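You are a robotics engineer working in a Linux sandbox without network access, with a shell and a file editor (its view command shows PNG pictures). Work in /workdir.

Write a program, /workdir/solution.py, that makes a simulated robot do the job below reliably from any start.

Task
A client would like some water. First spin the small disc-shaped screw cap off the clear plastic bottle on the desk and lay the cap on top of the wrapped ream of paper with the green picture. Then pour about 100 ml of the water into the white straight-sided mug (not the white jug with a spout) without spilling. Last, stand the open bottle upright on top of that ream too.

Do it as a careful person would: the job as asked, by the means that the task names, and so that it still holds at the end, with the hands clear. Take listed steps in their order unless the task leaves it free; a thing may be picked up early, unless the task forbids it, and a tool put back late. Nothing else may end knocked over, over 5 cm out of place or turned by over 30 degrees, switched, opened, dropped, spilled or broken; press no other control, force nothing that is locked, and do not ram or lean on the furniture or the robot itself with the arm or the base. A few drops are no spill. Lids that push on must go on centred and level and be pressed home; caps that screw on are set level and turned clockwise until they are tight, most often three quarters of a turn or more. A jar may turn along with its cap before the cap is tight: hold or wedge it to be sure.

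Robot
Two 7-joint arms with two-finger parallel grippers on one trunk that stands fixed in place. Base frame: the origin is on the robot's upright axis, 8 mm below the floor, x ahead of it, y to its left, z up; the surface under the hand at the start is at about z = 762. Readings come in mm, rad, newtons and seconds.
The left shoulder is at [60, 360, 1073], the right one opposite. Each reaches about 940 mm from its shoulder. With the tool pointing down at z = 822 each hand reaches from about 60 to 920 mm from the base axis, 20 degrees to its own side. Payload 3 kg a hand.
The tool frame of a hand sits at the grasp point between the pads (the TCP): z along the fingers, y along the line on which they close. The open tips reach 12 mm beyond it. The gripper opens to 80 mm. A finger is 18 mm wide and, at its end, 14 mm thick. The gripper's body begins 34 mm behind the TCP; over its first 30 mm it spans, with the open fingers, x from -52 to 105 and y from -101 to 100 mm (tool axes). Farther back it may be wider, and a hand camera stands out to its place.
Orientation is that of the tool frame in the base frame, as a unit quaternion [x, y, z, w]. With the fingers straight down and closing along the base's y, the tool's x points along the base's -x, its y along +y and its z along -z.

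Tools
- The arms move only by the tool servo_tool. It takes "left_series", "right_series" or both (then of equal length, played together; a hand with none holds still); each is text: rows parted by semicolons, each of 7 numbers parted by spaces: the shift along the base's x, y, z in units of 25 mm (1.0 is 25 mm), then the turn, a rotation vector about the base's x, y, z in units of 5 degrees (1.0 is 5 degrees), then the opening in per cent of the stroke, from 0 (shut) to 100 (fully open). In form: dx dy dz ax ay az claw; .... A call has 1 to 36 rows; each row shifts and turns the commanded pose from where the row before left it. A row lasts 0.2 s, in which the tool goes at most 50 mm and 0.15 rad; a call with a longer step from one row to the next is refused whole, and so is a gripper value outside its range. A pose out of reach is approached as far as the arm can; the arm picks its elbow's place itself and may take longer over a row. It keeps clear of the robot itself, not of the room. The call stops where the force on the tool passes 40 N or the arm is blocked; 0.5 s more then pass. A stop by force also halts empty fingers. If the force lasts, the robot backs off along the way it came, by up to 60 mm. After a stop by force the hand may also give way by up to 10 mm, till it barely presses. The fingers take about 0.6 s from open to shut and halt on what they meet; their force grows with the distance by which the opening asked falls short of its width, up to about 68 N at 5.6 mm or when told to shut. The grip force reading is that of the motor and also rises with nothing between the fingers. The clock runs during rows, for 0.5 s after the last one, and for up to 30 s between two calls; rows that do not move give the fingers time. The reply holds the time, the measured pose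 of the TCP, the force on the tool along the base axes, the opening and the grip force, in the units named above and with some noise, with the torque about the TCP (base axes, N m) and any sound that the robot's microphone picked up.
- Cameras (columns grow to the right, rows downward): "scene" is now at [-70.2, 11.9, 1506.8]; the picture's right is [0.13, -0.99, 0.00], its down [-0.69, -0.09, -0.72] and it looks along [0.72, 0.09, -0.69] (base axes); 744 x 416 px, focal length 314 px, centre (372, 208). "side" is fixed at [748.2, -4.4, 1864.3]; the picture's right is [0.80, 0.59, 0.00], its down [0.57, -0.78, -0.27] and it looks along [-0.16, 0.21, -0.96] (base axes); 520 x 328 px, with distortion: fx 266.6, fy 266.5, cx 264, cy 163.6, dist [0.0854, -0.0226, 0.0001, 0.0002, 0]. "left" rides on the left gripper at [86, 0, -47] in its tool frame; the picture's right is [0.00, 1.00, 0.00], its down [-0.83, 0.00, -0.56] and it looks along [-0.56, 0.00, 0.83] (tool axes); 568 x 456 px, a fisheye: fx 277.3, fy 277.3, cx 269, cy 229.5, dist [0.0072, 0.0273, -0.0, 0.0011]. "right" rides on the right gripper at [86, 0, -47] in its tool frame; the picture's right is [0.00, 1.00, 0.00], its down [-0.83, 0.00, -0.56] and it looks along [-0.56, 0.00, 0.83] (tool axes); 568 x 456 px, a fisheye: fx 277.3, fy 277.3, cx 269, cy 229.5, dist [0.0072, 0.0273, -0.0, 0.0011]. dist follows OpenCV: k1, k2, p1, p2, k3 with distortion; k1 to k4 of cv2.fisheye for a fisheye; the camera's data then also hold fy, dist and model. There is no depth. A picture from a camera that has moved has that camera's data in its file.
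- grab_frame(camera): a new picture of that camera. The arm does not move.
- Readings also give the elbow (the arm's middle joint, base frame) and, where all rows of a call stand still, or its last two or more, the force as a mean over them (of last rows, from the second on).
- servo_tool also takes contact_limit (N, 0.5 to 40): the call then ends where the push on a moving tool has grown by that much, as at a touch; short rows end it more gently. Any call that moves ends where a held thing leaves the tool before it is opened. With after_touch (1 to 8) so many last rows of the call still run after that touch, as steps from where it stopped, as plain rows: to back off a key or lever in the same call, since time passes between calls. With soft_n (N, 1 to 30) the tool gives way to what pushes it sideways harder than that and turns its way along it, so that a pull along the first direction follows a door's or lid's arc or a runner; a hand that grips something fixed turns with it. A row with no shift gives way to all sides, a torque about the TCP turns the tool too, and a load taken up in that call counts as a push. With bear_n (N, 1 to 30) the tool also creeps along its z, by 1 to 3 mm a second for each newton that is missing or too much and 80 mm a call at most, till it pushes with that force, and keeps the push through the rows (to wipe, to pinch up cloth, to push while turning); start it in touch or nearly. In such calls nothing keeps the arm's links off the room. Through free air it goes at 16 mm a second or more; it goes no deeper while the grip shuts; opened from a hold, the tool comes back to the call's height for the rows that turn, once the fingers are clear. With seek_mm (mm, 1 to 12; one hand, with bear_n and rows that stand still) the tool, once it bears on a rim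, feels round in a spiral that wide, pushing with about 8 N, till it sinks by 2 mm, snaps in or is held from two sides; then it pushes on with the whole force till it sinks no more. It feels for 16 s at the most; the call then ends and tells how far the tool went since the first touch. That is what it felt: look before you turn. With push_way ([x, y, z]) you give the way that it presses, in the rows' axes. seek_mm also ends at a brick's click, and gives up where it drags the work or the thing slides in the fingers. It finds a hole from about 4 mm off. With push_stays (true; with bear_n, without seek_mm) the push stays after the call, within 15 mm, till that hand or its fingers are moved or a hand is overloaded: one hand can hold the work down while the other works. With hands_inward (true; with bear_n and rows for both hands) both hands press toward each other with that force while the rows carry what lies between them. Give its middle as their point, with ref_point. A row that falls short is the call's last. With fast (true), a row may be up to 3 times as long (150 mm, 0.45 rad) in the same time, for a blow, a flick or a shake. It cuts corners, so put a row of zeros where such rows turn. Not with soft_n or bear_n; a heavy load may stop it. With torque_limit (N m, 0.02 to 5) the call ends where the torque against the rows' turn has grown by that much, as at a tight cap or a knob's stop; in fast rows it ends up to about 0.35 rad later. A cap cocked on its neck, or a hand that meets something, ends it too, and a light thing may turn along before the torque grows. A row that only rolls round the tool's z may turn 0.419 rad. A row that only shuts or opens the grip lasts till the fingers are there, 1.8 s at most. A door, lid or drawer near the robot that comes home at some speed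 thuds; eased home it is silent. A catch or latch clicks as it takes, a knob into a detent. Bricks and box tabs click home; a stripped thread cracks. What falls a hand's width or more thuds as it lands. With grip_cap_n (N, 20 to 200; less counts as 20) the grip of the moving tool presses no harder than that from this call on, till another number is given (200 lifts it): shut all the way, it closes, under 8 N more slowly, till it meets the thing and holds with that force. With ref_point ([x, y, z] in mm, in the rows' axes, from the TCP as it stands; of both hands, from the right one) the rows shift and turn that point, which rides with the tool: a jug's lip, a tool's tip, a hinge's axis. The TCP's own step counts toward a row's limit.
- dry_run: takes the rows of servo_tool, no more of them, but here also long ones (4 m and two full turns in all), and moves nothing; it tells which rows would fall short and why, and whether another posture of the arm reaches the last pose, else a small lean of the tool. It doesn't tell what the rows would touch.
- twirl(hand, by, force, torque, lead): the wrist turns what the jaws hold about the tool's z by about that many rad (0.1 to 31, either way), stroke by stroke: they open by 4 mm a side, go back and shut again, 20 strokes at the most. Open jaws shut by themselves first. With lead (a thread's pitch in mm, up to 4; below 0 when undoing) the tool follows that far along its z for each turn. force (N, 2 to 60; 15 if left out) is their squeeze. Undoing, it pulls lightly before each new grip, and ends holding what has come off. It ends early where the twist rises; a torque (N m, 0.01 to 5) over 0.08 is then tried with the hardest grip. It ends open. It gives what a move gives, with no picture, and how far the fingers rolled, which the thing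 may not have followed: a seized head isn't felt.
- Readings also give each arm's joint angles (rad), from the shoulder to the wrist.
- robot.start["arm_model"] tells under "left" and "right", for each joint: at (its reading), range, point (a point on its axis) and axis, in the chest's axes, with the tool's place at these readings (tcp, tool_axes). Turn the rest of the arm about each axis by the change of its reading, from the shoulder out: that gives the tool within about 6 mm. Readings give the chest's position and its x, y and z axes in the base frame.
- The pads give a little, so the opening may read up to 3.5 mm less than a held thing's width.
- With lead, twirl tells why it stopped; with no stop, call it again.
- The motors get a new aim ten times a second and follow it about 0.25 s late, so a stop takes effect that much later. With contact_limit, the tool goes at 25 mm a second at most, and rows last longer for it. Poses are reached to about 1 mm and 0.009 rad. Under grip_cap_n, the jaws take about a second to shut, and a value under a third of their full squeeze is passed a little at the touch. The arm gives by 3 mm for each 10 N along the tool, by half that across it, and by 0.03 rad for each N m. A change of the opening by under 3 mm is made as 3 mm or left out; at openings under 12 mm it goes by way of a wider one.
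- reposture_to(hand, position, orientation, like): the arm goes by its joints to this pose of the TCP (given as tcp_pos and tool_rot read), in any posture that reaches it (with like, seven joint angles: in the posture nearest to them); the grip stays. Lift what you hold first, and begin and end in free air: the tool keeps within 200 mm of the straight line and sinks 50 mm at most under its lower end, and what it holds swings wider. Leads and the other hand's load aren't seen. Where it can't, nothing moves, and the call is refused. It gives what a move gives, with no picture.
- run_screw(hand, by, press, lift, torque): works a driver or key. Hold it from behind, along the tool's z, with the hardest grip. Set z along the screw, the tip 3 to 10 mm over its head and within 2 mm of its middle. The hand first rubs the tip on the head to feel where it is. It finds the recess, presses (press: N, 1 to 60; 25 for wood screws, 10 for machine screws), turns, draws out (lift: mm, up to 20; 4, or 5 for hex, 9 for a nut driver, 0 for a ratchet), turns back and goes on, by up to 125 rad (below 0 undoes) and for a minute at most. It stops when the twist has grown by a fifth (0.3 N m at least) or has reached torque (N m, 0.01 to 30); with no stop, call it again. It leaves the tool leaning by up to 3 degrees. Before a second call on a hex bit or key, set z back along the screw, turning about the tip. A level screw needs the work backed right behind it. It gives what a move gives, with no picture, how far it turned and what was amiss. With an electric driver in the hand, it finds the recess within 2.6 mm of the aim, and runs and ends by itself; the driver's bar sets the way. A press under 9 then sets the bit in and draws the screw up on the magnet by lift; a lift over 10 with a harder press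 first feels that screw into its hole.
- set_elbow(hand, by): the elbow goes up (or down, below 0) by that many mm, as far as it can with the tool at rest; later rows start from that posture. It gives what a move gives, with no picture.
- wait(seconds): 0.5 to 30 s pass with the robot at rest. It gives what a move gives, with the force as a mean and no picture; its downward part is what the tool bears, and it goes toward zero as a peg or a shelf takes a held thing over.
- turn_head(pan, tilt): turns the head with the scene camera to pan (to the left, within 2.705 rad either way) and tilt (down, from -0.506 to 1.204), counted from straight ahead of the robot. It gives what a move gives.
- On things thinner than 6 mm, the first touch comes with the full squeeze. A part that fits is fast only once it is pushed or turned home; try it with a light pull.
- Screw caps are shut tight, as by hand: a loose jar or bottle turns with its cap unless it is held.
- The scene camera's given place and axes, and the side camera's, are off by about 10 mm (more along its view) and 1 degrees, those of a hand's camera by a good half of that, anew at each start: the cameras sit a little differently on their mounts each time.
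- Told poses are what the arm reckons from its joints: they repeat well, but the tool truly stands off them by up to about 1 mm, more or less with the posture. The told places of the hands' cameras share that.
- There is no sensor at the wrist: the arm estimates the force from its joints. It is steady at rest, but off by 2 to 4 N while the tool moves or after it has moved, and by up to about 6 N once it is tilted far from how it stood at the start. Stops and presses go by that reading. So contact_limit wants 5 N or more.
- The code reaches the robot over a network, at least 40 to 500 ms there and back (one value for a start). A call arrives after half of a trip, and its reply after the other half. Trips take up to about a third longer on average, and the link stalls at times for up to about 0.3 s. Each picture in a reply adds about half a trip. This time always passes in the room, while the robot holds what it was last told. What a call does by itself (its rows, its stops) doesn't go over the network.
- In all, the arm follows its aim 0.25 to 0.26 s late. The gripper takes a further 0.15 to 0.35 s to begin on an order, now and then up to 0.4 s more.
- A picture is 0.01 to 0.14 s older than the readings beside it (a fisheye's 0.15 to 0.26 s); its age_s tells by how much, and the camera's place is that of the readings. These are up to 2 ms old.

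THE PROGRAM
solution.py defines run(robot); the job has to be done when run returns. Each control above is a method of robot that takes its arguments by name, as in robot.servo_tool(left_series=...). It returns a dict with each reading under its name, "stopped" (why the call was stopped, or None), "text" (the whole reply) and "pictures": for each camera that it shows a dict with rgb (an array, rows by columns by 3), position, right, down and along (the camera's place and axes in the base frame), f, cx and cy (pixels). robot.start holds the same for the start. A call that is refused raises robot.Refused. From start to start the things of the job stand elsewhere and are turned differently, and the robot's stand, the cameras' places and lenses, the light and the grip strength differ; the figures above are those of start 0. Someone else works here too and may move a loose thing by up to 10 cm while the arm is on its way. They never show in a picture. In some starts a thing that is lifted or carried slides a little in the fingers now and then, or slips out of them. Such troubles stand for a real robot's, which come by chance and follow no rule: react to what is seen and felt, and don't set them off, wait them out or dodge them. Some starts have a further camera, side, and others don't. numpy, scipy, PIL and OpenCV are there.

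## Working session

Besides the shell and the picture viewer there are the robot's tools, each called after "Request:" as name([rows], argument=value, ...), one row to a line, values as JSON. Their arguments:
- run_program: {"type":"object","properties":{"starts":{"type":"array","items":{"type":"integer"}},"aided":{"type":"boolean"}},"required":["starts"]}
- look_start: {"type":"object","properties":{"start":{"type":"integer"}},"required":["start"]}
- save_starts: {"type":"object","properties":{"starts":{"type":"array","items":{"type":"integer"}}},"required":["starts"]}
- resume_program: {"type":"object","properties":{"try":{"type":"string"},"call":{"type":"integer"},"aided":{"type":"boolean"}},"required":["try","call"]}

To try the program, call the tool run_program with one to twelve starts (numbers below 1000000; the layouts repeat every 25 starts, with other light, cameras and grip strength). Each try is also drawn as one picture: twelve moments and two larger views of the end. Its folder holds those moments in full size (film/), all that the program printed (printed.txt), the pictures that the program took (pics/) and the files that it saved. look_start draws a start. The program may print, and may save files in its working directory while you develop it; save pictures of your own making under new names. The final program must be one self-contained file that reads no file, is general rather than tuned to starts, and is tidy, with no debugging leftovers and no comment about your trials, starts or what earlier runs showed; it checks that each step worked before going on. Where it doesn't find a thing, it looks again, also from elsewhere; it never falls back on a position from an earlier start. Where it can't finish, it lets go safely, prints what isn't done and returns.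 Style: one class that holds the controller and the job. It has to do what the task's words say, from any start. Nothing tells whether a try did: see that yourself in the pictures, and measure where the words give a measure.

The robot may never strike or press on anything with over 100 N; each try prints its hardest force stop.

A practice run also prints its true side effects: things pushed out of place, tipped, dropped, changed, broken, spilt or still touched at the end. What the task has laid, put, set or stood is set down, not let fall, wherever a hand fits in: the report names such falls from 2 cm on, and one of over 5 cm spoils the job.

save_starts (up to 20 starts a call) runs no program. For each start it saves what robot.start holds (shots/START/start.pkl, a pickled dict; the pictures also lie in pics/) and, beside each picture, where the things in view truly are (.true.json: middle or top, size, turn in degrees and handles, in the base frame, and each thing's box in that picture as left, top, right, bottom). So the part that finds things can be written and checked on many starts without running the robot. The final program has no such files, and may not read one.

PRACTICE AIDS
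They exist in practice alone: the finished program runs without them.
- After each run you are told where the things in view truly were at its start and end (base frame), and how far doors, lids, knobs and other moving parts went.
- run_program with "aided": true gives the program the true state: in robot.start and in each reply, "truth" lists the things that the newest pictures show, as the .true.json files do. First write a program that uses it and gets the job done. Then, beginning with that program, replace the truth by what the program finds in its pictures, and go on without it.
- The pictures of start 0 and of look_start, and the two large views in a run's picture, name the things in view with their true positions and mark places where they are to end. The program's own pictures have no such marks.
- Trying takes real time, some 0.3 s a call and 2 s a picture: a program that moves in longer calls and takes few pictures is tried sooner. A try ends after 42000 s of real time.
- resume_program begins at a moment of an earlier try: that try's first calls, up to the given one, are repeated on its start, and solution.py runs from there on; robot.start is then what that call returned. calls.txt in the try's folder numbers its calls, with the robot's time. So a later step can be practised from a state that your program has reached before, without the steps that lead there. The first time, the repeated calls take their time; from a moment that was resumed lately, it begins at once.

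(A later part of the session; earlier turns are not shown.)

Request:
resume_program(try="018_start11", call=43, aided=true)

```text
start 11: the program ran to its end; ended at 188 s after 13 calls; force stops 0; side effects: water bottle is still touched; water bottle/cap is still touched; picture: runs/023_start11/film.png
truly, at the start (base frame, mm): water bottle middle [515.0, 277.0, 851.0], turned -92.0 degrees; paper ream middle [774.0, -67.0, 778.0], turned -93.0 degrees; mug middle [748.0, 174.0, 799.0], turned 25.0 degrees; lid middle [515.0, 277.0, 947.0], turned -92.0 degrees; computer monitor power key middle [494.0, 581.0, 902.0], slid to -0.0 (shut 0.0, open 2.0)
truly, at the end (base frame, mm): water bottle middle [539.0, -5.0, 983.0], turned -67.0 degrees; paper ream middle [774.0, -67.0, 778.0], turned -93.0 degrees; mug middle [748.0, 174.0, 799.0], turned 25.0 degrees; lid middle [539.0, -4.0, 1129.0], turned 178.0 degrees
truly, parts that move: computer monitor power key slides from 0 (shut) to 2 (open) mm: -0 at the start, -0 to -0 on the way, -0 at the end
w 64.5 f 21.3 F [1.2, -3.0, -2.5] b [540.0, -4.0, 983.0] 0 -67.0
162.6 [ 449.9 -330.4  943.8] w 64.5 f 20.9 F [0.4, -2.5, -1.4] b [449.0, -332.0, 984.0] 1 -92.0
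167.6 [539.4  -3.9 944.1] w 64.5 f 21.4 F [1.2, -3.3, -3.3] b [539.0, -6.0, 984.0] 1 -67.0
172.5 [ 449.5 -330.6  943.5] w 64.5 f 21.8 F [0.1, -0.4, -5.2] b [449.0, -332.0, 983.0] 1 -92.0
177.6 [539.5  -4.1 943.8] w 64.7 f 21.6 F [0.0, -5.0, -3.4] b [539.0, -6.0, 984.0] 0 -67.0
182.5 [ 449.6 -330.3  943.7] w 64.7 f 21.9 F [-0.8, -1.9, -3.5] b [449.0, -332.0, 983.0] 1 -92.0
187.4 [539.5  -3.7 943.6] w 64.7 f 22.0 F [1.0, -4.7, -3.5] b [539.0, -5.0, 983.0] 0 -67.0
```

```bash
cd /workdir && wc -l main.py && sed -n 1,420p main.py
```

```text
853 main.py
"""Open the water bottle, pour about 100 ml into the mug, and leave cap and bottle on the ream.

One arm, the worker, looks, unscrews, pours and places. The other one, the helper, holds the
bottle while the worker deals with the cap. The water is dosed by the rise of the level in the mug.

Lengths are in mm and angles in degrees, except for rotation vectors. A pose is a pair of a
position and a matrix of axes. The place of the bottle or the mug is the middle of its foot.
"""
import itertools

import cv2
import numpy as np
from scipy.optimize import least_squares
from scipy.spatial.transform import Rotation

UP = np.array([0.0, 0.0, 1.0])

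WANTED_ML = 100
REAM_HALF = np.array([150.0, 106.0])
REAM_HEIGHT = 52
MUG_HEIGHT = 95
MUG_BORE_RADIUS = 34.7
CAP_HEIGHT = 12
SPOUT_RADIUS = 12.5

# Heights above the foot of the bottle.
HELPER_GRASP = 60
POUR_GRASP = 118
FLANGE = 185
SPOUT = 198
CARRY_GRASP = 198
CAP_TOP = 201
TWIST_GRASP = 202

# Grip widths that count as a hold.
CAP_WIDTHS = (25, 38)
BOTTLE_WIDTHS = (48, 72)


def heading(azimuth):
    return np.array([np.cos(np.radians(azimuth)), np.sin(np.radians(azimuth)), 0.0])


def rotation(vector):
    return Rotation.from_rotvec(vector).as_matrix()


def turn_between(start, end):
    return Rotation.from_matrix(end @ start.T).as_rotvec()


def tool_axes(azimuth, pitch):
    """Fingers along the azimuth, camera on top, then pitched down."""
    ahead, cos, sin = heading(azimuth), np.cos(np.radians(pitch)), np.sin(np.radians(pitch))
    x, z = ahead * sin + UP * cos, ahead * cos - UP * sin
    return np.column_stack([x, np.cross(z, x), z])


def ramp(value, zero, one):
    return np.clip((value - zero) / (one - zero), 0, 1)


def circle(radius, height, count, start=0, end=360):
    """A level circle or arc as an outline: short strokes, each given by its two ends."""
    angle = np.radians(start + (np.arange(count) + 0.5) / count * (end - start))[:, None] + [0, 0.01]
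    return np.stack([radius * np.cos(angle), radius * np.sin(angle), np.full_like(angle, height)], -1)


def level_grid(height, step, near=None, reach=130):
    """Places at one height: all that the arms can reach, or those round a given place."""
    (x, y), (dx, dy) = ((740, 0), (440, 750)) if near is None else (near[:2], (reach, reach))
    xs, ys = np.meshgrid(x + np.arange(-dx, dx, step), y + np.arange(-dy, dy, step), indexing="ij")
    return np.stack([xs, ys, np.full(xs.shape, float(height))], -1)


def project(view, points):
    x, y, z = np.moveaxis((points - view["eye"]) @ view["axes"], -1, 0)
    off_axis = np.hypot(x, y) + 1e-9
    angle = np.arctan2(off_axis, z)
    if view.get("model") == "fisheye":
        radius = angle * np.polyval([*view["dist"][::-1], 1], angle ** 2)
    else:
        radius = np.tan(np.minimum(angle, 1.4))
    scale = view["f"] * radius / off_axis
    return np.stack([view["cx"] + scale * x, view["cy"] + scale * y], -1)


def sample(image, pixels):
    """Interpolated values of an image at an array of pixels; zero outside the image."""
    count = pixels.size // 2
    table = np.resize(pixels.astype(np.float32), (count // 1024 + 1, 1024, 2))
    values = cv2.remap(image, table, None, cv2.INTER_LINEAR).reshape(table.size // 2, -1)
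    return values[:count].reshape(pixels.shape[:-1] + image.shape[2:])


def colour_share(views, colour, points):
    """The share of the points (last but one axis) that show a colour, where the views see them."""
    total, seen = 0, 0.1 * len(views)
    for view in views:
        pixels = project(view, points)
        total = total + sample(view[colour], pixels).mean(-1)
        seen = seen + sample(view["seen"], pixels).mean(-1)
    return total / seen


def edge_share(views, outline, blur):
    """How much of an outline runs along edges in the views, from 0 to 1."""
    total = seen = 0
    for view in views:
        if blur not in view["edges"]:
            smooth = cv2.GaussianBlur(np.log(view["rgb"].astype(np.float32) + 25), (0, 0), blur)
            dv, du = np.gradient(smooth * np.hypot(blur, 1), axis=(0, 1))
            products = [(du * du).sum(2), (du * dv).sum(2), (dv * dv).sum(2)]
            view["edges"][blur] = np.dstack(products + [view["seen"]]).astype(np.float32)
        start, end = np.moveaxis(project(view, outline), -2, 0)
        u, v = np.moveaxis(end - start, -1, 0)
        uu, uv, vv, visible = np.moveaxis(sample(view["edges"][blur], start), -1, 0)
        along = np.clip((uu * u * u + 2 * uv * u * v + vv * v * v) / (u * u + v * v + 1e-12), 0, uu + vv)
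        strength = np.maximum(np.sqrt(uu + vv - along) - 2 * np.sqrt(along), 0)
        total = total + (visible * strength / (strength + 0.06)).mean(-1)
        seen = seen + visible.mean(-1)
    return total / np.maximum(seen, 0.4 + 0.4 * len(views))


def fit_edges(views, outline_at, guesses, span, blur=2.0):
    """Search round guesses, coarse to fine, for the parameters whose outline fits the views best."""
    random = np.random.default_rng(0)
    best, span = np.atleast_2d(guesses), np.array(span, float)
    for level, sharpness in enumerate(np.geomspace(blur, 0.8, 5)):
        count = 750 if level else 3000
        steps = random.uniform(-1, 1, (count, len(span))) * span
        tries = np.vstack([best, random.choice(best, count) + steps])
        scores = edge_share(views, outline_at(tries), sharpness)
        best = tries[np.argsort(-scores)[:24 >> level]]
        span = span * (0.45 if level else 0.25)
    return best[0], scores.max()


def fit_place(views, outline, guesses, span, least):
    """Where an upright thing with this outline is, or None if it fits nowhere round the guesses."""
    place, score = fit_edges(views, lambda places: places[:, None, None] + outline, guesses, span)
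    return place if score >= least else None


def search(views, outline, places, least):
    """As fit_place, among very many places."""
    if not len(places):
        return None
    scores = edge_share(views, places[:, None, None] + outline[::3], 2.0)
    return fit_place(views, outline, places[np.argsort(-scores)[:40]], (4, 4, 2), least)


MUG_RIM = np.vstack([circle(39.6, MUG_HEIGHT, 48), circle(35.8, MUG_HEIGHT, 32)])
LOOSE_CAP = circle(15.6, CAP_HEIGHT, 60)
LABEL = np.vstack([circle(27.7, 147, 48), circle(33.5, 103.5, 32)])
FITTED_CAP = circle(15.6, CAP_TOP, 48)
CLOSED_BOTTLE = np.vstack([LABEL, FITTED_CAP])
# The arcs are those edges of the flange that the camera of a hand pointing along x sees.
OPEN_BOTTLE = np.vstack([LABEL, circle(15.9, FLANGE - 0.5, 20, 83, 277), circle(12.3, FLANGE + 1, 12, 105, 255),
                         circle(12.3, FLANGE - 0.5, 10, -70, 70), circle(15.9, FLANGE + 1, 10, -80, 80)])


class WaterJob:
    """Drives the robot and does the job. A step that fails raises RuntimeError."""

    def __init__(self, robot):
        self.robot = robot
        self.readings = dict(robot.start)
        self.aim = {hand: self.pose(hand) for hand in ("left", "right")}
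        self.opening = {"left": 100, "right": 100}
        self.assign_arms("left")
        self.camera_error = np.zeros(6)     # shift and turn of the worker's camera on its mount
        self.white = None                   # the colour of white paper in that camera
        self.desk = 762.0                   # nominal until it is measured
        self.bottle = self.mug = None       # their places on the desk
        self.ream = None                    # the middle of its top, and its axes
        self.cap_on_ream = None             # the place of the laid cap, in the ream's axes
        self.holder = None                  # the hand that bears the bottle
        self.hold = None                    # the bottle's foot and axis in that hand's tool frame
        self.holds_cap = False
        self.dashes = []                    # for each dash of water: the mug's content before it, its peak tilt
        self.to_do = ["unscrew the cap", "lay the cap on the ream", "pour 100 ml into the mug",
                      "stand the bottle on the ream"]

    # Arms

    def assign_arms(self, worker):
        self.worker, self.helper, self.side = ("left", "right", 1) if worker == "left" else ("right", "left", -1)

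    def sided(self, x, y, z):
        """A vector whose y counts toward the worker's side."""
        return np.array([x, y * self.side, z], float)

    def from_shoulder(self, hand, place):
        """Level distance and azimuth of a place, or of an array of places, from a shoulder."""
        x, y = place[..., 0] - 60, place[..., 1] - (360 if hand == "left" else -360)
        return np.hypot(x, y), np.degrees(np.arctan2(y, x))

    def from_above(self, place, most_lean):
        """Axes for the worker's hand over a place; it leans outward to reach far places."""
        distance, azimuth = self.from_shoulder(self.worker, place)
        return tool_axes(azimuth + 180, 90 + np.clip((distance - 765) / 3, 0, most_lean))

    def note(self, reply):
        self.readings.update(reply)
        return reply

    def pose(self, hand):
        return (np.array(self.readings[hand + "_tcp_pos"], float),
                Rotation.from_quat(self.readings[hand + "_tool_rot"]).as_matrix())

    def series(self, hand, poses):
        rows = [[*(end - start) / 25, *np.degrees(turn_between(start_axes, end_axes)) / 5, self.opening[hand]]
                for (start, start_axes), (end, end_axes) in zip([self.aim[hand], *poses], poses)]
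        return {hand + "_series": ";".join(" ".join(f"{value:.4f}" for value in row) for row in rows)}

    def reaches(self, hand, poses):
        return "would fall short" not in self.robot.dry_run(**self.series(hand, poses))["text"]

    def follow(self, hand, poses, **options):
        """Go through the poses, one a row. Returns why the hand was stopped, or None."""
        for first in range(0, len(poses), 36):
            part = poses[first:first + 36]
            stopped = self.note(self.robot.servo_tool(**self.series(hand, part), **options))["stopped"]
            self.aim[hand] = self.pose(hand) if stopped else part[-1]
            if stopped:
                return stopped
        return None

    def move(self, hand, *stations, step=45.0, turn=0.14, **options):
        """Ease from station to station and come to rest; raises if the hand doesn't arrive."""
        poses = []
        for (start, start_axes), (end, end_axes) in zip([self.aim[hand], *stations], stations):
            angle = turn_between(start_axes, end_axes)
            rows = 1.5 * max(np.linalg.norm(end - start) / step, np.linalg.norm(angle) / turn, 1)
            time = np.linspace(0, 1, int(np.ceil(rows)) + 1)[1:]
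            poses += [(start + part * (end - start), rotation(part * angle) @ start_axes)
                      for part in time * time * (3 - 2 * time)]
        stopped = self.follow(hand, poses + poses[-1:] * 2, **options)
        (position, axes), (goal, goal_axes) = self.pose(hand), stations[-1]
        if stopped or np.linalg.norm(goal - position) > 10 or np.linalg.norm(turn_between(axes, goal_axes)) > 0.08:
            self.aim[hand] = position, axes
            raise RuntimeError(f"the {hand} hand did not arrive: {stopped or 'out of reach'}")

    def shift(self, hand, offset, **options):
        position, axes = self.aim[hand]
        self.move(hand, (position + offset, axes), **options)

    def rise(self, hand, height):
        if self.aim[hand][0][2] < height:
            self.shift(hand, (height - self.aim[hand][0][2]) * UP, step=30)

    def park_helper(self):
        self.move(self.helper, (self.sided(450, -330, self.desk + 190), tool_axes(65 * self.side, 0)), step=30)

    def lower_to_touch(self, hand, pose):
        """Set a held thing down where it should touch at the given pose; raises if nothing bears it."""
        position, axes = pose
        self.move(hand, (position + 9 * UP, axes), step=20, turn=0.08)
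        for _ in range(3):
            above = self.aim[hand][0][2] - position[2]
            descent = [(position + height * UP, axes) for height in np.arange(above - 1, -12, -1)]
            if not self.follow(hand, descent, contact_limit=6):
                raise RuntimeError("nothing was felt under the hand")
            if self.aim[hand][0][2] - position[2] < 5:
                return

    def grips(self, hand, widths):
        return widths[0] < self.readings[hand + "_grip_width"] < widths[1]

    def grip(self, hand, widths, force):
        """Shut the fingers with a limited force; raises if they don't meet something of such a width."""
        self.opening[hand] = 0
        self.follow(hand, [self.aim[hand]] * 5, grip_cap_n=force)
        if not self.grips(hand, widths):
            raise RuntimeError(f"the {hand} hand has no proper grip")

    def release(self, hand, opening=100):
        self.opening[hand] = opening
        self.follow(hand, [self.aim[hand]] * 2)

    def withdraw(self, hand):
        """Open a hand and draw it back along its fingers."""
        self.release(hand)
        self.shift(hand, -80 * self.aim[hand][1][:, 2], step=15)

    # Pictures

    def picture(self, camera):
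        return self.note(self.robot.grab_frame(camera=camera))["pictures"][camera]

    @staticmethod
    def paper_white(pictures):
        pixels = np.vstack([cv2.blur(picture["rgb"], (3, 3))[:400].reshape(-1, 3) for picture in pictures])
        pixels = pixels[pixels.max(1) < 248]
        return np.median(pixels[pixels.min(1) >= np.percentile(pixels.min(1), 97)], axis=0)

    def view(self, picture, load_hidden=True):
        """A picture with its corrected camera pose, a mask of what it sees and maps of its colours."""
        axes = np.column_stack([picture["right"], picture["down"], picture["along"]])
        logs = np.log(cv2.GaussianBlur(picture["rgb"], (0, 0), 0.8) / self.white + 0.04)
        light, red, blue = logs[..., 1], logs[..., 0] - logs[..., 1], logs[..., 2] - logs[..., 1]
        seen = np.ones(light.shape)
        if picture.get("model") == "fisheye":
            seen = cv2.circle(0 * seen, (int(picture["cx"]), int(picture["cy"])), 318, 1, -1)
            seen[405:] = seen[290:, 30:190] = seen[290:, 355:530] = 0
            if self.opening[self.worker] == 0:
                seen[280 if self.grips(self.worker, CAP_WIDTHS) else 225:405, 150:395] = not load_hidden
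        grey = ramp(np.hypot(red, 0.6 * blue), 0.25, 0.12)
        maps = {"seen": 1, "grey": grey, "white": grey * ramp(light, -0.7, -0.3),
                "violet": ramp(blue, 0.12, 0.35) * ramp(abs(red - 0.05), 0.3, 0.18),
                "green": ramp(red, -0.02, -0.1) * ramp(blue, -0.15, -0.35) * ramp(light, -1.3, -0.9)}
        return {**picture, **{name: (share * seen).astype(np.float32) for name, share in maps.items()},
                "eye": picture["position"] + axes @ self.camera_error[:3],
                "axes": axes @ rotation(self.camera_error[3:]), "edges": {}}

    def look(self, *stations, **options):
        """The view of the worker's camera, after going through the stations if there are any."""
        if stations:
            self.move(self.worker, *stations, **options)
        return self.view(self.picture(self.worker))

    def seek(self, name, find, near, pose, **options):
        """Look for a thing round its last place: in two views about a pose and, failing that, from elsewhere."""
        position, axes = pose
        views = []
        for offset in ((-40, 0, 60), (0, 0, 0), (-20, -70, 60), (-90, -20, 90), (0, -140, 90)):
            viewpoint = position + self.sided(*offset), axes
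            if self.reaches(self.worker, [viewpoint]):
                views.append(self.look(viewpoint, **options))
                found = find(views[-2:], near) if len(views) > 1 else None
                if found is not None:
                    return found
        raise RuntimeError(f"the {name} was not found")

    def features(self, view):
        """Features of a view as if seen from straight above: their places, rays and descriptors."""
        grid = level_grid(self.desk + 15, 1.25)
        pixels = project(view, grid).astype(np.float32)
        plan = cv2.remap(cv2.cvtColor(view["rgb"], cv2.COLOR_RGB2GRAY), pixels, None, cv2.INTER_CUBIC,
                         borderMode=cv2.BORDER_REPLICATE)
        seen = cv2.erode(cv2.remap(view["seen"], pixels, None, cv2.INTER_NEAREST), np.ones((9, 9)))
        sift = cv2.SIFT_create(1500, contrastThreshold=0.02, enable_precise_upscale=True)
        upright = {point.pt: cv2.KeyPoint(*point.pt, point.size, 0, point.response, point.octave)
                   for point in sift.detect(plan, seen.astype(np.uint8)) if point.size < 25}
        if len(upright) < 2:
            raise RuntimeError("the hand camera shows nothing")
        points, descriptors = sift.compute(plan, list(upright.values()))
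        places = grid[0, 0] + 1.25 * np.array([[point.pt[1], point.pt[0], 0] for point in points])
        rays = (places - view["eye"]) @ view["axes"]
        return places, rays / np.linalg.norm(rays, axis=1, keepdims=True), descriptors

    def calibrate(self, pictures):
        """Find how the camera sits on the hand, and the desk's height, from features in several pictures."""
        self.white, self.camera_error = self.paper_white(pictures), np.zeros(6)
        views = [self.view(picture) for picture in pictures]
        places, rays, descriptors = zip(*map(self.features, views))
        matches = []
        for i, j in itertools.combinations(range(len(views)), 2):
            near = np.linalg.norm(places[i][:, None] - places[j], axis=2) < 90
            for pair in cv2.BFMatcher().knnMatch(descriptors[i], descriptors[j], 2, near.astype(np.uint8)):
                if len(pair) == 2 and pair[0].distance < min(250, 0.7 * pair[1].distance):
                    matches.append((i, j, rays[i][pair[0].queryIdx], rays[j][pair[0].trainIdx]))
        if len(matches) < 60:
            raise RuntimeError("the pictures of the desk have too little in common")
        first, second, first_rays, second_rays = map(np.array, zip(*matches))
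        told_eyes, told_axes = (np.array([view[key] for view in views]) for key in ("eye", "axes"))
        # The unknowns, in units of their spread: the mount's error, then the arm's error in each view.
        spread = np.array([[6, 6, 12] + [0.012] * 3] + [[0.6] * 3 + [0.0015] * 3] * len(views))

        def cross_rays(unknowns):
            errors = unknowns.reshape(-1, 6) * spread
            errors = errors[0] + errors[1:]
            eyes = told_eyes + np.einsum("nij,nj->ni", told_axes, errors[:, :3])
            axes = told_axes @ rotation(errors[:, 3:])
            a = np.einsum("nij,nj->ni", axes[first], first_rays)
            b = np.einsum("nij,nj->ni", axes[second], second_rays)
            base, normal = eyes[second] - eyes[first], np.cross(a, b)
            sine = np.linalg.norm(normal, axis=1)
            depth = (np.cross(base, b) * normal).sum(1) / sine ** 2
            miss_px = (base * normal).sum(1) / sine / np.maximum(depth, 200) * views[0]["f"]
            return eyes[first, 2] + depth * a[:, 2], miss_px

        def cost(unknowns, scale):
            miss = cross_rays(unknowns)[1] / scale
            return np.r_[np.sign(miss) * np.sqrt(np.log1p(miss ** 2)), unknowns]

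        unknowns = np.zeros(spread.size)
        for scale in (4, 1.2, 0.5):
            unknowns = least_squares(cost, unknowns, args=(scale,), max_nfev=30).x
        self.camera_error = unknowns[:6] * spread[0]
        heights, misses = cross_rays(unknowns)
        desks = self.desk + np.arange(-25, 25, 0.25)
        above = heights[abs(misses) < 1, None] - desks
        votes = sum(np.sqrt(np.exp(-((above - level) / 3.5) ** 2).sum(0)) for level in (0, REAM_HEIGHT))
        self.desk = desks[votes.argmax()]

    # Finding things

    def find_ream(self, views, near=None):
        """A white rectangle of the ream's size with green on it."""
        grid = level_grid(self.desk + REAM_HEIGHT, 4, near, 320)
        green, white, seen = (colour_share(views, name, grid[:, :, None]) for name in ("green", "white", "seen"))
        wrapper = 2 * np.minimum(1, white + cv2.dilate(green, np.ones((3, 3)))) - seen
        offsets = np.dstack(np.mgrid[-220:221:4, -220:221:4])
        allowed = 1 if near is None else np.linalg.norm((grid - near)[..., :2], axis=2) < 140
        best, best_score = None, 0.7 if near is None else 0.35
        for turn in np.radians(np.arange(0, 180, 3)):
            axes = rotation(turn * UP)
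            outside = (abs(offsets @ axes[:2, :2]) - REAM_HALF).max(2)
            top = ramp(outside, 2, -2)
            shape = cv2.filter2D(wrapper, -1, (2 * top - (outside < 30)) / top.sum(), borderType=cv2.BORDER_CONSTANT)
            printed = cv2.filter2D(green, -1, top / top.sum(), borderType=cv2.BORDER_CONSTANT)
            score = shape * ramp(printed, -0.01, 0.03) * allowed
            if score.max() > best_score:
                best, best_score = (grid.reshape(-1, 3)[score.argmax()], axes), score.max()
        return best

    def find_bottle(self, views, near=None):
        """A violet label at the right height over the desk, with the cap over it."""
```

```bash
cd /workdir && sed -n 420,900p main.py
```

```text
        """A violet label at the right height over the desk, with the cap over it."""
        places = level_grid(self.desk, 3, near)
        violet = colour_share(views, "violet", places[:, :, None] + circle(30, 138, 8)[:, 0])
        return search(views, CLOSED_BOTTLE, places[violet > 0.15], 0.38)

    def find_mug(self, views, near=None):
        """A round rim of the mug's size and height about a colourless opening; the jug's doesn't fit it."""
        places = level_grid(self.desk, 3, near)
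        grey = colour_share(views, "grey", places[:, :, None] + circle(22, MUG_HEIGHT, 4)[:, 0])
        return search(views, MUG_RIM, places[grey > 0.25], 0.45)

    def find_loose_cap(self, views, near):
        """A small colourless disc on the ream, or else on the desk."""
        middle, axes = self.ream
        places = level_grid(self.desk, 2, near, 250)
        places[(abs((places - middle) @ axes)[..., :2] < REAM_HALF).all(2)] += REAM_HEIGHT * UP
        grey = colour_share(views, "grey", places[:, :, None] + circle(10, CAP_HEIGHT, 6)[:, 0])
        return search(views, LOOSE_CAP, places[grey > 0.6], 0.4)

    def measure_hold(self, picture, outline):
        """Update how the bottle sits in the worker's hand: it can slide and swivel between the pads."""
        def outline_at(holds):
            axes = rotation(holds[:, 3:] * [0, 1, 0]) @ tool_axes(0, 0).T
            in_tool = holds[:, None, None, :3] + np.einsum("hij,nej->hnei", axes, outline - FLANGE * UP)
            return position + in_tool @ hand_axes.T

        (position, hand_axes), (foot, axis) = self.pose(self.worker), self.hold
        guess = [*(foot + FLANGE * axis) * [1, 0, 1], np.arctan2(-axis[2], axis[0])]
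        views = [self.view(picture, load_hidden=False)]
        for span, blur in (((10, 3, 8, 0.15), 3.5), ((25, 3, 20, 0.4), 6)):
            hold, score = fit_edges(views, outline_at, guess, span, blur)
            if score > 0.33:
                axis = rotation([0, hold[3], 0])[:, 0]
                self.hold = hold[:3] - FLANGE * axis, axis
                return
        raise RuntimeError("the bottle is not seen in the hand")

    def measure_mug_content(self, view):
        """The volume up to the level in the mug, from the line where the dark liquid meets the far wall."""
        outward = circle(1, 0, 120)[:, 0]
        outward = outward[outward @ (self.mug - view["eye"]) > 0]
        levels = np.arange(6, MUG_HEIGHT - 8, 0.1)
        wall = self.mug + levels[:, None, None] * UP + MUG_BORE_RADIUS * outward
        light = cv2.GaussianBlur(view["rgb"].astype(np.float32).mean(2), (0, 0), 0.7)
        over, under = (sample(light, project(view, wall + side * outward)) for side in (0.8, -0.8))
        step = (over - under).mean(1)
        if step.max() < 10:
            raise RuntimeError("the level in the mug is not seen")
        return np.pi * MUG_BORE_RADIUS ** 2 * levels[step.argmax()] / 1000

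    # The steps of the job

    def choose_worker(self):
        """Move both hands out of the head's view; the left arm works unless the ream is beyond its reach."""
        for hand, y in (("right", -330), ("left", 330)):
            self.move(hand, (np.array([430.0, y, 1150]), self.aim[hand][1]))
        for pan in (-0.1, -0.6, 0.5):
            self.note(self.robot.turn_head(pan=pan, tilt=0.7))
            picture = self.picture("scene")
            self.white = self.paper_white([picture])
            ream = self.find_ream([self.view(picture)])
            if ream is not None:
                self.assign_arms("left" if self.from_shoulder("left", ream[0])[0] < 990 else "right")
                break
        self.move(self.helper, (self.sided(480, -300, 1120), tool_axes(90 * self.side, 90)))
        self.park_helper()

    def survey(self):
        """Look over the desk from several sides till the ream, the bottle and the mug are found."""
        self.release(self.worker)
        self.rise(self.worker, self.desk + 260)
        pictures = []
        for x, y, z, azimuth, pitch in ((480, 300, 1120, 180, 110), (670, 260, 1100, 170, 62),
                                        (660, 120, 1100, -120, 60), (650, 280, 1120, 115, 80),
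                                        (620, 330, 1170, 180, 85), (620, 0, 1170, 180, 85)):
            self.move(self.worker, (self.sided(x, y, z), tool_axes(azimuth * self.side, pitch)))
            pictures.append(self.picture(self.worker))
            if len(pictures) >= 4:
                self.calibrate(pictures)
                views = [self.view(picture) for picture in pictures[-4:]]
                self.ream, self.bottle, self.mug = self.find_ream(views), self.find_bottle(views), self.find_mug(views)
                if all(thing is not None for thing in (self.ream, self.bottle, self.mug)):
                    return
        raise RuntimeError("the ream, the bottle and the mug were not all found")

    @property
    def station(self):
        """The place in free air, between the arms, where they pass the bottle."""
        return np.array([540, 0, self.desk + 130])

    def helper_pose(self, back=0):
        """The helper's grasp of a bottle at the station, or a pose some way back from it."""
        return self.station + self.sided(0, -3 - back, HELPER_GRASP), tool_axes(90 * self.side, 0)

    def take_over(self, hand, foot):
        position, axes = self.aim[hand]
        self.holder, self.hold = hand, ((foot - position) @ axes, UP @ axes)

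    def held_foot(self):
        position, axes = self.aim[self.holder]
        return position + axes @ self.hold[0]

    def squeezed(self, outline):
        """An outline of the bottle in its holder's grip, the hand pointing along x: the thin plastic gives."""
        return outline * [1, min(1, (self.readings[self.holder + "_grip_width"] + 2.5) / 66), 1]

    def require_bottle(self):
        if not (self.holder and self.grips(self.holder, BOTTLE_WIDTHS)):
            raise RuntimeError("no hand holds the bottle")

    def lift_bottle(self):
        """Lift the bottle by its cap, clear of the other things."""
        over = self.bottle + (CARRY_GRASP + 40) * UP, self.from_above(self.bottle, 35)
        self.bottle = self.seek("bottle", self.find_bottle, self.bottle, over)
        grasp, axes = self.bottle + CARRY_GRASP * UP, self.from_above(self.bottle, 35)
        view = self.look((grasp + 35 * UP, axes), (grasp, axes), step=15)
        if fit_place([view], CLOSED_BOTTLE, self.bottle, (4, 4, 3), 0.3) is None:
            raise RuntimeError("the bottle is not between the fingers")
        self.grip(self.worker, CAP_WIDTHS, 40)
        self.take_over(self.worker, self.bottle)
        self.shift(self.worker, 130 * UP, step=30)

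    def pass_to_helper(self):
        """Let the bottle hang straight at the station, and take it there by its lower part."""
        self.move(self.worker, self.bottle_pose(180, 0, self.station), step=30)
        self.release(self.helper)
        self.move(self.helper, self.helper_pose(back=75))
        self.measure_hold(self.picture(self.worker), CLOSED_BOTTLE)
        self.move(self.worker, self.bottle_pose(180, 0, self.station))
        self.move(self.helper, self.helper_pose(), step=12)
        self.grip(self.helper, BOTTLE_WIDTHS, 30)
        self.take_over(self.helper, self.station)

    def open_bottle(self):
        if self.holder is None:
            self.survey()
            self.lift_bottle()
        if self.holder == self.worker:
            self.pass_to_helper()
        if not self.holds_cap:
            self.unscrew_cap()
        self.to_do.remove("unscrew the cap")

    def unscrew_cap(self):
        foot, down = self.held_foot(), tool_axes(180, 90)
        self.release(self.worker)
        self.move(self.worker, (foot + 245 * UP, self.aim[self.worker][1]), step=20)
        views = [self.look((foot + 245 * UP + 20 * heading(azimuth), tool_axes(azimuth, 90)))
                 for azimuth in (90 * self.side, 180)]
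        outline = np.vstack([FITTED_CAP, self.squeezed(LABEL) @ rotation(np.pi / 2 * UP)])
        foot = fit_place(views, outline, foot, (12, 14, 14), 0.25)
        if foot is None:
            raise RuntimeError("the cap is not seen on the bottle")
        self.take_over(self.helper, foot)
        self.move(self.worker, (foot + (TWIST_GRASP + 25) * UP, down), (foot + TWIST_GRASP * UP, down), step=15)
        self.grip(self.worker, CAP_WIDTHS, 40)
        wrist = self.readings[self.worker + "_joint angles"][6]
        reply = self.note(self.robot.twirl(hand=self.worker, by=-14, force=30, torque=1.5, lead=-3))
        self.aim[self.worker] = self.pose(self.worker)
        self.holds_cap = "come off" in (reply["stopped"] or "") and self.grips(self.worker, CAP_WIDTHS)
        try:
            if not self.holds_cap:
                self.release(self.worker)
            self.shift(self.worker, 40 * UP, step=10)
        finally:
            self.unwind_wrist(wrist)
        if not self.holds_cap:
            raise RuntimeError("the cap has not come off")

    def unwind_wrist(self, reading):
        """Roll the worker's hand back till its last joint has this reading."""
        model = self.robot.start["arm_model"][self.worker]
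        sense = np.sign(np.dot(model["axis"][6], model["tool_axes"][2]))
        roll = sense * (reading - self.readings[self.worker + "_joint angles"][6])
        position, axes = self.aim[self.worker]
        self.move(self.worker, *[(position, axes @ rotation(part * roll * UP)) for part in (0.5, 1)])

    def update_ream(self, ream):
        """Take a new sighting of the ream, its axes turned the same way round as before."""
        middle, axes = ream
        flipped = axes[:, 0] @ self.ream[1][:, 0] < 0
        self.ream = middle, axes * [-1, -1, 1] if flipped else axes

    def confirm_ream(self, view):
        """Raise if a closer look shows that the ream is no longer where it was seen."""
        middle, ream = self.ream[0], self.find_ream([view], self.ream[0])
        if ream is not None and np.linalg.norm(ream[0] - middle) > 25:
            self.update_ream(ream)
            raise RuntimeError("the ream has moved")

    def spots_on_ream(self, hand):
        """Places for the cap and the bottle: apart, well inside the edges and within easy reach."""
        middle, axes = self.ream
        spots = np.array([[u, v, 0] for u in range(-100, 101, 10) for v in range(-55, 56, 11)], float)
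        caps = spots if self.cap_on_ream is None else self.cap_on_ream[None]

        def cost(local, easy_reach, margin):
            distance = self.from_shoulder(hand, middle + local @ axes.T)[0]
            to_edge = (REAM_HALF - abs(local[:, :2])).min(1)
            return np.maximum(0, distance - easy_reach) + 2 * np.maximum(0, margin - to_edge) + 0.02 * distance

        crowded = np.linalg.norm(caps[:, None] - spots, axis=2) < 80
        total = (cost(caps, 760, 55)[:, None] + cost(spots, 790, 85) + 0.05 * np.linalg.norm(spots, axis=1)
                 + 1e4 * crowded)
        cap, bottle = np.unravel_index(total.argmin(), total.shape)
        return middle + axes @ caps[cap], middle + axes @ spots[bottle]

    def pick_up_cap(self, overview):
        self.release(self.worker)
        cap = self.seek("cap", self.find_loose_cap, (self.ream[0] + self.station) / 2, overview)
        axes = self.from_above(cap, 20)
        cap = self.seek("cap", self.find_loose_cap, cap, (cap + 110 * UP, axes))
        self.opening[self.worker] = 70
        self.move(self.worker, (cap + 60 * UP, axes))
        self.move(self.worker, (cap + 17 * UP, axes), step=4, contact_limit=8)
        self.grip(self.worker, CAP_WIDTHS, 40)
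        self.holds_cap = True
        self.shift(self.worker, 110 * UP, step=20)

    def lay_cap(self):
        self.park_helper()
        self.rise(self.worker, self.desk + 170)
        spot = self.spots_on_ream(self.worker)[0]
        overview = (spot + 260 * UP - 20 * heading(self.from_shoulder(self.worker, spot)[1]),
                    self.from_above(spot, 20))
        self.update_ream(self.seek("ream", self.find_ream, self.ream[0], overview))
        self.holds_cap = self.grips(self.worker, CAP_WIDTHS)
        if not self.holds_cap:
            self.pick_up_cap(overview)
        spot = self.spots_on_ream(self.worker)[0]
        axes = self.from_above(spot, 20)
        self.confirm_ream(self.look((spot + 100 * UP, axes)))
        cap_below_tool = -axes[2, 2] * (TWIST_GRASP + CAP_HEIGHT - CAP_TOP) + 16 * abs(axes[2, 0])
        self.lower_to_touch(self.worker, (spot + cap_below_tool * UP, axes))
        self.release(self.worker, 70)
        self.holds_cap = False
        self.opening[self.worker] = 100
        view = self.look((spot + 70 * UP, axes))
        self.confirm_ream(view)
        cap = fit_place([view], LOOSE_CAP, spot, (15, 15, 0), 0.12)
        if cap is None:
            raise RuntimeError("the cap is not seen where it was laid")
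        self.cap_on_ream = (cap - self.ream[0]) @ self.ream[1]
        self.to_do.remove("lay the cap on the ream")

    def grasp_open_bottle(self):
        """Grasp the bottle in the helper's hand from the side, so high that the camera looks over its neck."""
        axes = tool_axes(-90 * self.side, 0)
        if np.linalg.norm(turn_between(self.aim[self.worker][1], axes)) > 0.2:
            self.rise(self.worker, self.desk + 270)
            self.move(self.worker, (self.sided(560, 200, 1080), tool_axes(-100 * self.side, 90)))
        self.release(self.worker)
        self.move(self.worker, (self.station + self.sided(0, 120, 125), axes))
        self.move(self.helper, self.helper_pose(), step=30)
        views = [self.look(), self.look((self.station + self.sided(0, 62, 150), axes))]
        outline = self.squeezed(OPEN_BOTTLE) @ rotation(self.side * np.pi / 2 * UP)
        foot = fit_place(views, outline, self.held_foot(), (8, 16, 20), 0.25)
        if foot is None:
            raise RuntimeError("the open bottle is not seen in the helper's hand")
        grasp = foot + POUR_GRASP * UP - 3 * axes[:, 2]
        self.move(self.worker, (grasp - 55 * axes[:, 2], axes), (grasp, axes), step=12)
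        # The squeezes of both hands add up on the thin plastic, so they are light while both hold it.
        self.grip(self.helper, BOTTLE_WIDTHS, 20)
        self.grip(self.worker, BOTTLE_WIDTHS, 20)
        self.take_over(self.worker, foot)

    def take_from_helper(self):
        self.require_bottle()
        if self.holder == self.helper:
            self.grasp_open_bottle()
        self.release(self.helper)
        self.grip(self.worker, BOTTLE_WIDTHS, 40)
        self.withdraw(self.helper)
        self.park_helper()

    def bottle_pose(self, azimuth, tilt, place, height=0, out=0):
        """The holder's pose that tilts the bottle toward the azimuth and puts one point of it at a place.

        That point lies at a height above the bottle's foot, and out from its axis toward the azimuth.
        """
        foot, axis = self.hold
        axes = tool_axes(azimuth, tilt + np.degrees(np.arctan2(-axis[2], axis[0])))
        return place - axes @ (foot + height * axis + out * np.cross(axis, [0, 1, 0])), axes

    def over_mug(self, azimuth, tilt, height, back=13, aside=0):
        """The pose with the bottle's lip at a height over the rim, and back or aside from the rim's middle."""
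        lip = (self.mug + (MUG_HEIGHT + height) * UP - back * heading(azimuth)
               + aside * heading(azimuth - 90 * self.side))
        return self.bottle_pose(azimuth, tilt, lip, SPOUT, SPOUT_RADIUS)

    def pouring_pose(self, azimuth, tilt):
        """The lip as low as the bottle's shoulder allows, so that the stream doesn't splash."""
        return self.over_mug(azimuth, tilt, 11.5 + 0.5 * (90 - tilt))

    def choose_azimuth(self, place, inward_angles, poses_at):
        """The first azimuth, turned inward from the line of the holder's arm, at which it reaches the poses."""
        outward = self.from_shoulder(self.holder, place)[1]
        for angle in inward_angles:
            azimuth = outward - angle if self.holder == "left" else outward + angle
            if self.reaches(self.holder, poses_at(azimuth)):
                return azimuth
        raise RuntimeError("the place is out of reach")

    def inspect_mug(self, azimuth):
        """Look past the bottle's neck into the mug; update the mug's place and the hold, and return the content."""
        self.move(self.worker, self.over_mug(azimuth, 66, 60, aside=35), step=20, turn=0.08)
        picture = self.picture(self.worker)
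        self.measure_hold(picture, self.squeezed(OPEN_BOTTLE))
        view = self.view(picture)
        mug = fit_place([view], MUG_RIM, self.mug, (12, 12, 6), 0.4)
        if mug is None:
            raise RuntimeError("the mug is not under the bottle")
        self.mug = mug
        return self.measure_mug_content(view)

    def pour_dash(self, azimuth, peak):
        """Tip the bottle briskly to the peak tilt and back: a slow trickle would spray."""
        self.move(self.worker, self.pouring_pose(azimuth, 77), step=18, turn=0.06)
        tilts = [82, 86, (86 + peak) / 2, peak, peak, peak, *np.linspace(peak, 80, 4), 77, 75, 75]
        stopped = self.follow(self.worker, [self.pouring_pose(azimuth, tilt) for tilt in tilts])
        if stopped:
            self.move(self.worker, self.pouring_pose(azimuth, 66))

    def next_peak(self, content, wanted):
        """The peak tilt for a dash of the wanted amount, judged by what the last dash gave.

        The root of a dash's amount grows by about 0.65 with each degree of tilt, and sinks by about
        0.035 with each ml that has left the bottle.
        """
        if not self.dashes:
            return 94
        before, peak = self.dashes[-1]
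        last = max(content - before, 0)
        return np.clip(peak + (np.sqrt(wanted) - np.sqrt(last) + 0.035 * last) / 0.65, 87, 106)

    def pour(self):
        """Pour dash by dash, each aimed a little short of what is still missing."""
        self.require_bottle()
        self.rise(self.worker, self.desk + 230)
        azimuth = self.choose_azimuth(self.mug, (65, 80, 50, 95), lambda azimuth: [
            self.over_mug(azimuth, 50, 160, 80), self.pouring_pose(azimuth, 77), self.pouring_pose(azimuth, 106)])
        self.mug = self.seek("mug", self.find_mug, self.mug, self.over_mug(azimuth, 50, 150, 80, 80),
                             step=30, turn=0.08)
        while True:
            content = self.inspect_mug(azimuth)
            missing = WANTED_ML - (content - self.dashes[0][0] if self.dashes else 0)
            if missing < 6 or len(self.dashes) == 6:
                break
            peak = self.next_peak(content, 0.95 * missing)
            self.dashes.append((content, peak))
            self.pour_dash(azimuth, peak)
        print(f"Poured about {WANTED_ML - missing:.0f} ml.")
        if abs(missing) < 20:
            self.to_do.remove("pour 100 ml into the mug")

    def put_bottle_down(self, azimuth, spot):
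        self.lower_to_touch(self.holder, self.bottle_pose(azimuth, 0, spot))
        hand, self.holder = self.holder, None
        self.withdraw(hand)

    def standing_azimuth(self, spot):
        return self.choose_azimuth(spot, (55, 45, 35, 65, 25), lambda azimuth: [
            self.bottle_pose(azimuth, 0, spot + offset) for offset in (80 * UP, -10 * UP, -80 * heading(azimuth))])

    def stand_bottle(self):
        self.require_bottle()
        self.rise(self.worker, self.desk + 260)
        azimuth = self.standing_azimuth(self.spots_on_ream(self.worker)[1])
        overview = self.ream[0] + 250 * UP - 150 * heading(azimuth) + 140 * heading(azimuth - 90 * self.side)
        self.update_ream(self.seek("ream", self.find_ream, self.ream[0], (overview, tool_axes(azimuth, 40)),
                                   step=30, turn=0.08))
        spot = self.spots_on_ream(self.worker)[1]
        azimuth = self.standing_azimuth(spot)
        self.move(self.worker, self.bottle_pose(azimuth, 30, spot + 70 * UP - 130 * heading(azimuth)),
                  step=30, turn=0.08)
        picture = self.picture(self.worker)
        self.confirm_ream(self.view(picture))
        self.measure_hold(picture, self.squeezed(OPEN_BOTTLE))
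        self.move(self.worker, self.bottle_pose(azimuth, 0, spot + 40 * UP), step=25, turn=0.08)
        self.put_bottle_down(azimuth, spot)
        standing = fit_place([self.look()], LABEL, spot, (20, 20, 6), 0.25)
        if standing is not None:
            self.to_do.remove("stand the bottle on the ream")
        self.shift(self.worker, 80 * UP - 40 * heading(azimuth))

    # The whole job

    def attempt(self, step):
        """Do a step, up to three times. Returns whether it worked."""
        for _ in range(3):
            try:
                step()
                return True
            except (RuntimeError, self.robot.Refused) as trouble:
                print(f"Trouble in '{step.__name__.replace('_', ' ')}': {trouble}.")
            if self.holder and self.readings[self.holder + "_grip_width"] < CAP_WIDTHS[0]:
                self.holder = None
        return False

    def let_go(self):
        """Put down what the hands still hold: the cap on the ream, the bottle there or where it stood."""
        if self.holds_cap:
            spot = self.spots_on_ream(self.worker)[0]
            axes = self.from_above(spot, 20)
            self.move(self.worker, (spot + 120 * UP, axes))
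            self.follow(self.worker, [(spot + height * UP, axes) for height in range(118, -45, -2)], contact_limit=6)
            self.holds_cap = False
            self.withdraw(self.worker)
        if self.holder is None:
            return
        if self.holder == self.helper:
            self.withdraw(self.worker)
            self.move(self.worker, (self.sided(430, 330, 1150), self.aim[self.worker][1]))
        else:
            self.withdraw(self.helper)
            self.park_helper()
        by_cap = self.grips(self.holder, CAP_WIDTHS)
        spot = self.bottle if by_cap else self.spots_on_ream(self.holder)[1]
        azimuth = self.from_shoulder(self.holder, spot)[1] + 180 if by_cap else self.standing_azimuth(spot)
        self.move(self.holder, self.bottle_pose(azimuth, 0, spot + 120 * UP), step=25, turn=0.08)
        self.put_bottle_down(azimuth, spot)

    def run(self):
        if self.attempt(self.choose_worker) and self.attempt(self.open_bottle):
            self.attempt(self.lay_cap)
            if not self.holds_cap and self.attempt(self.take_from_helper):
                self.attempt(self.pour)
                self.attempt(self.stand_bottle)
        self.attempt(self.let_go)
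        print("Not done: " + "; ".join(self.to_do) + "." if self.to_do else "The job is done.")


def run(robot):
    WaterJob(robot).run()
```

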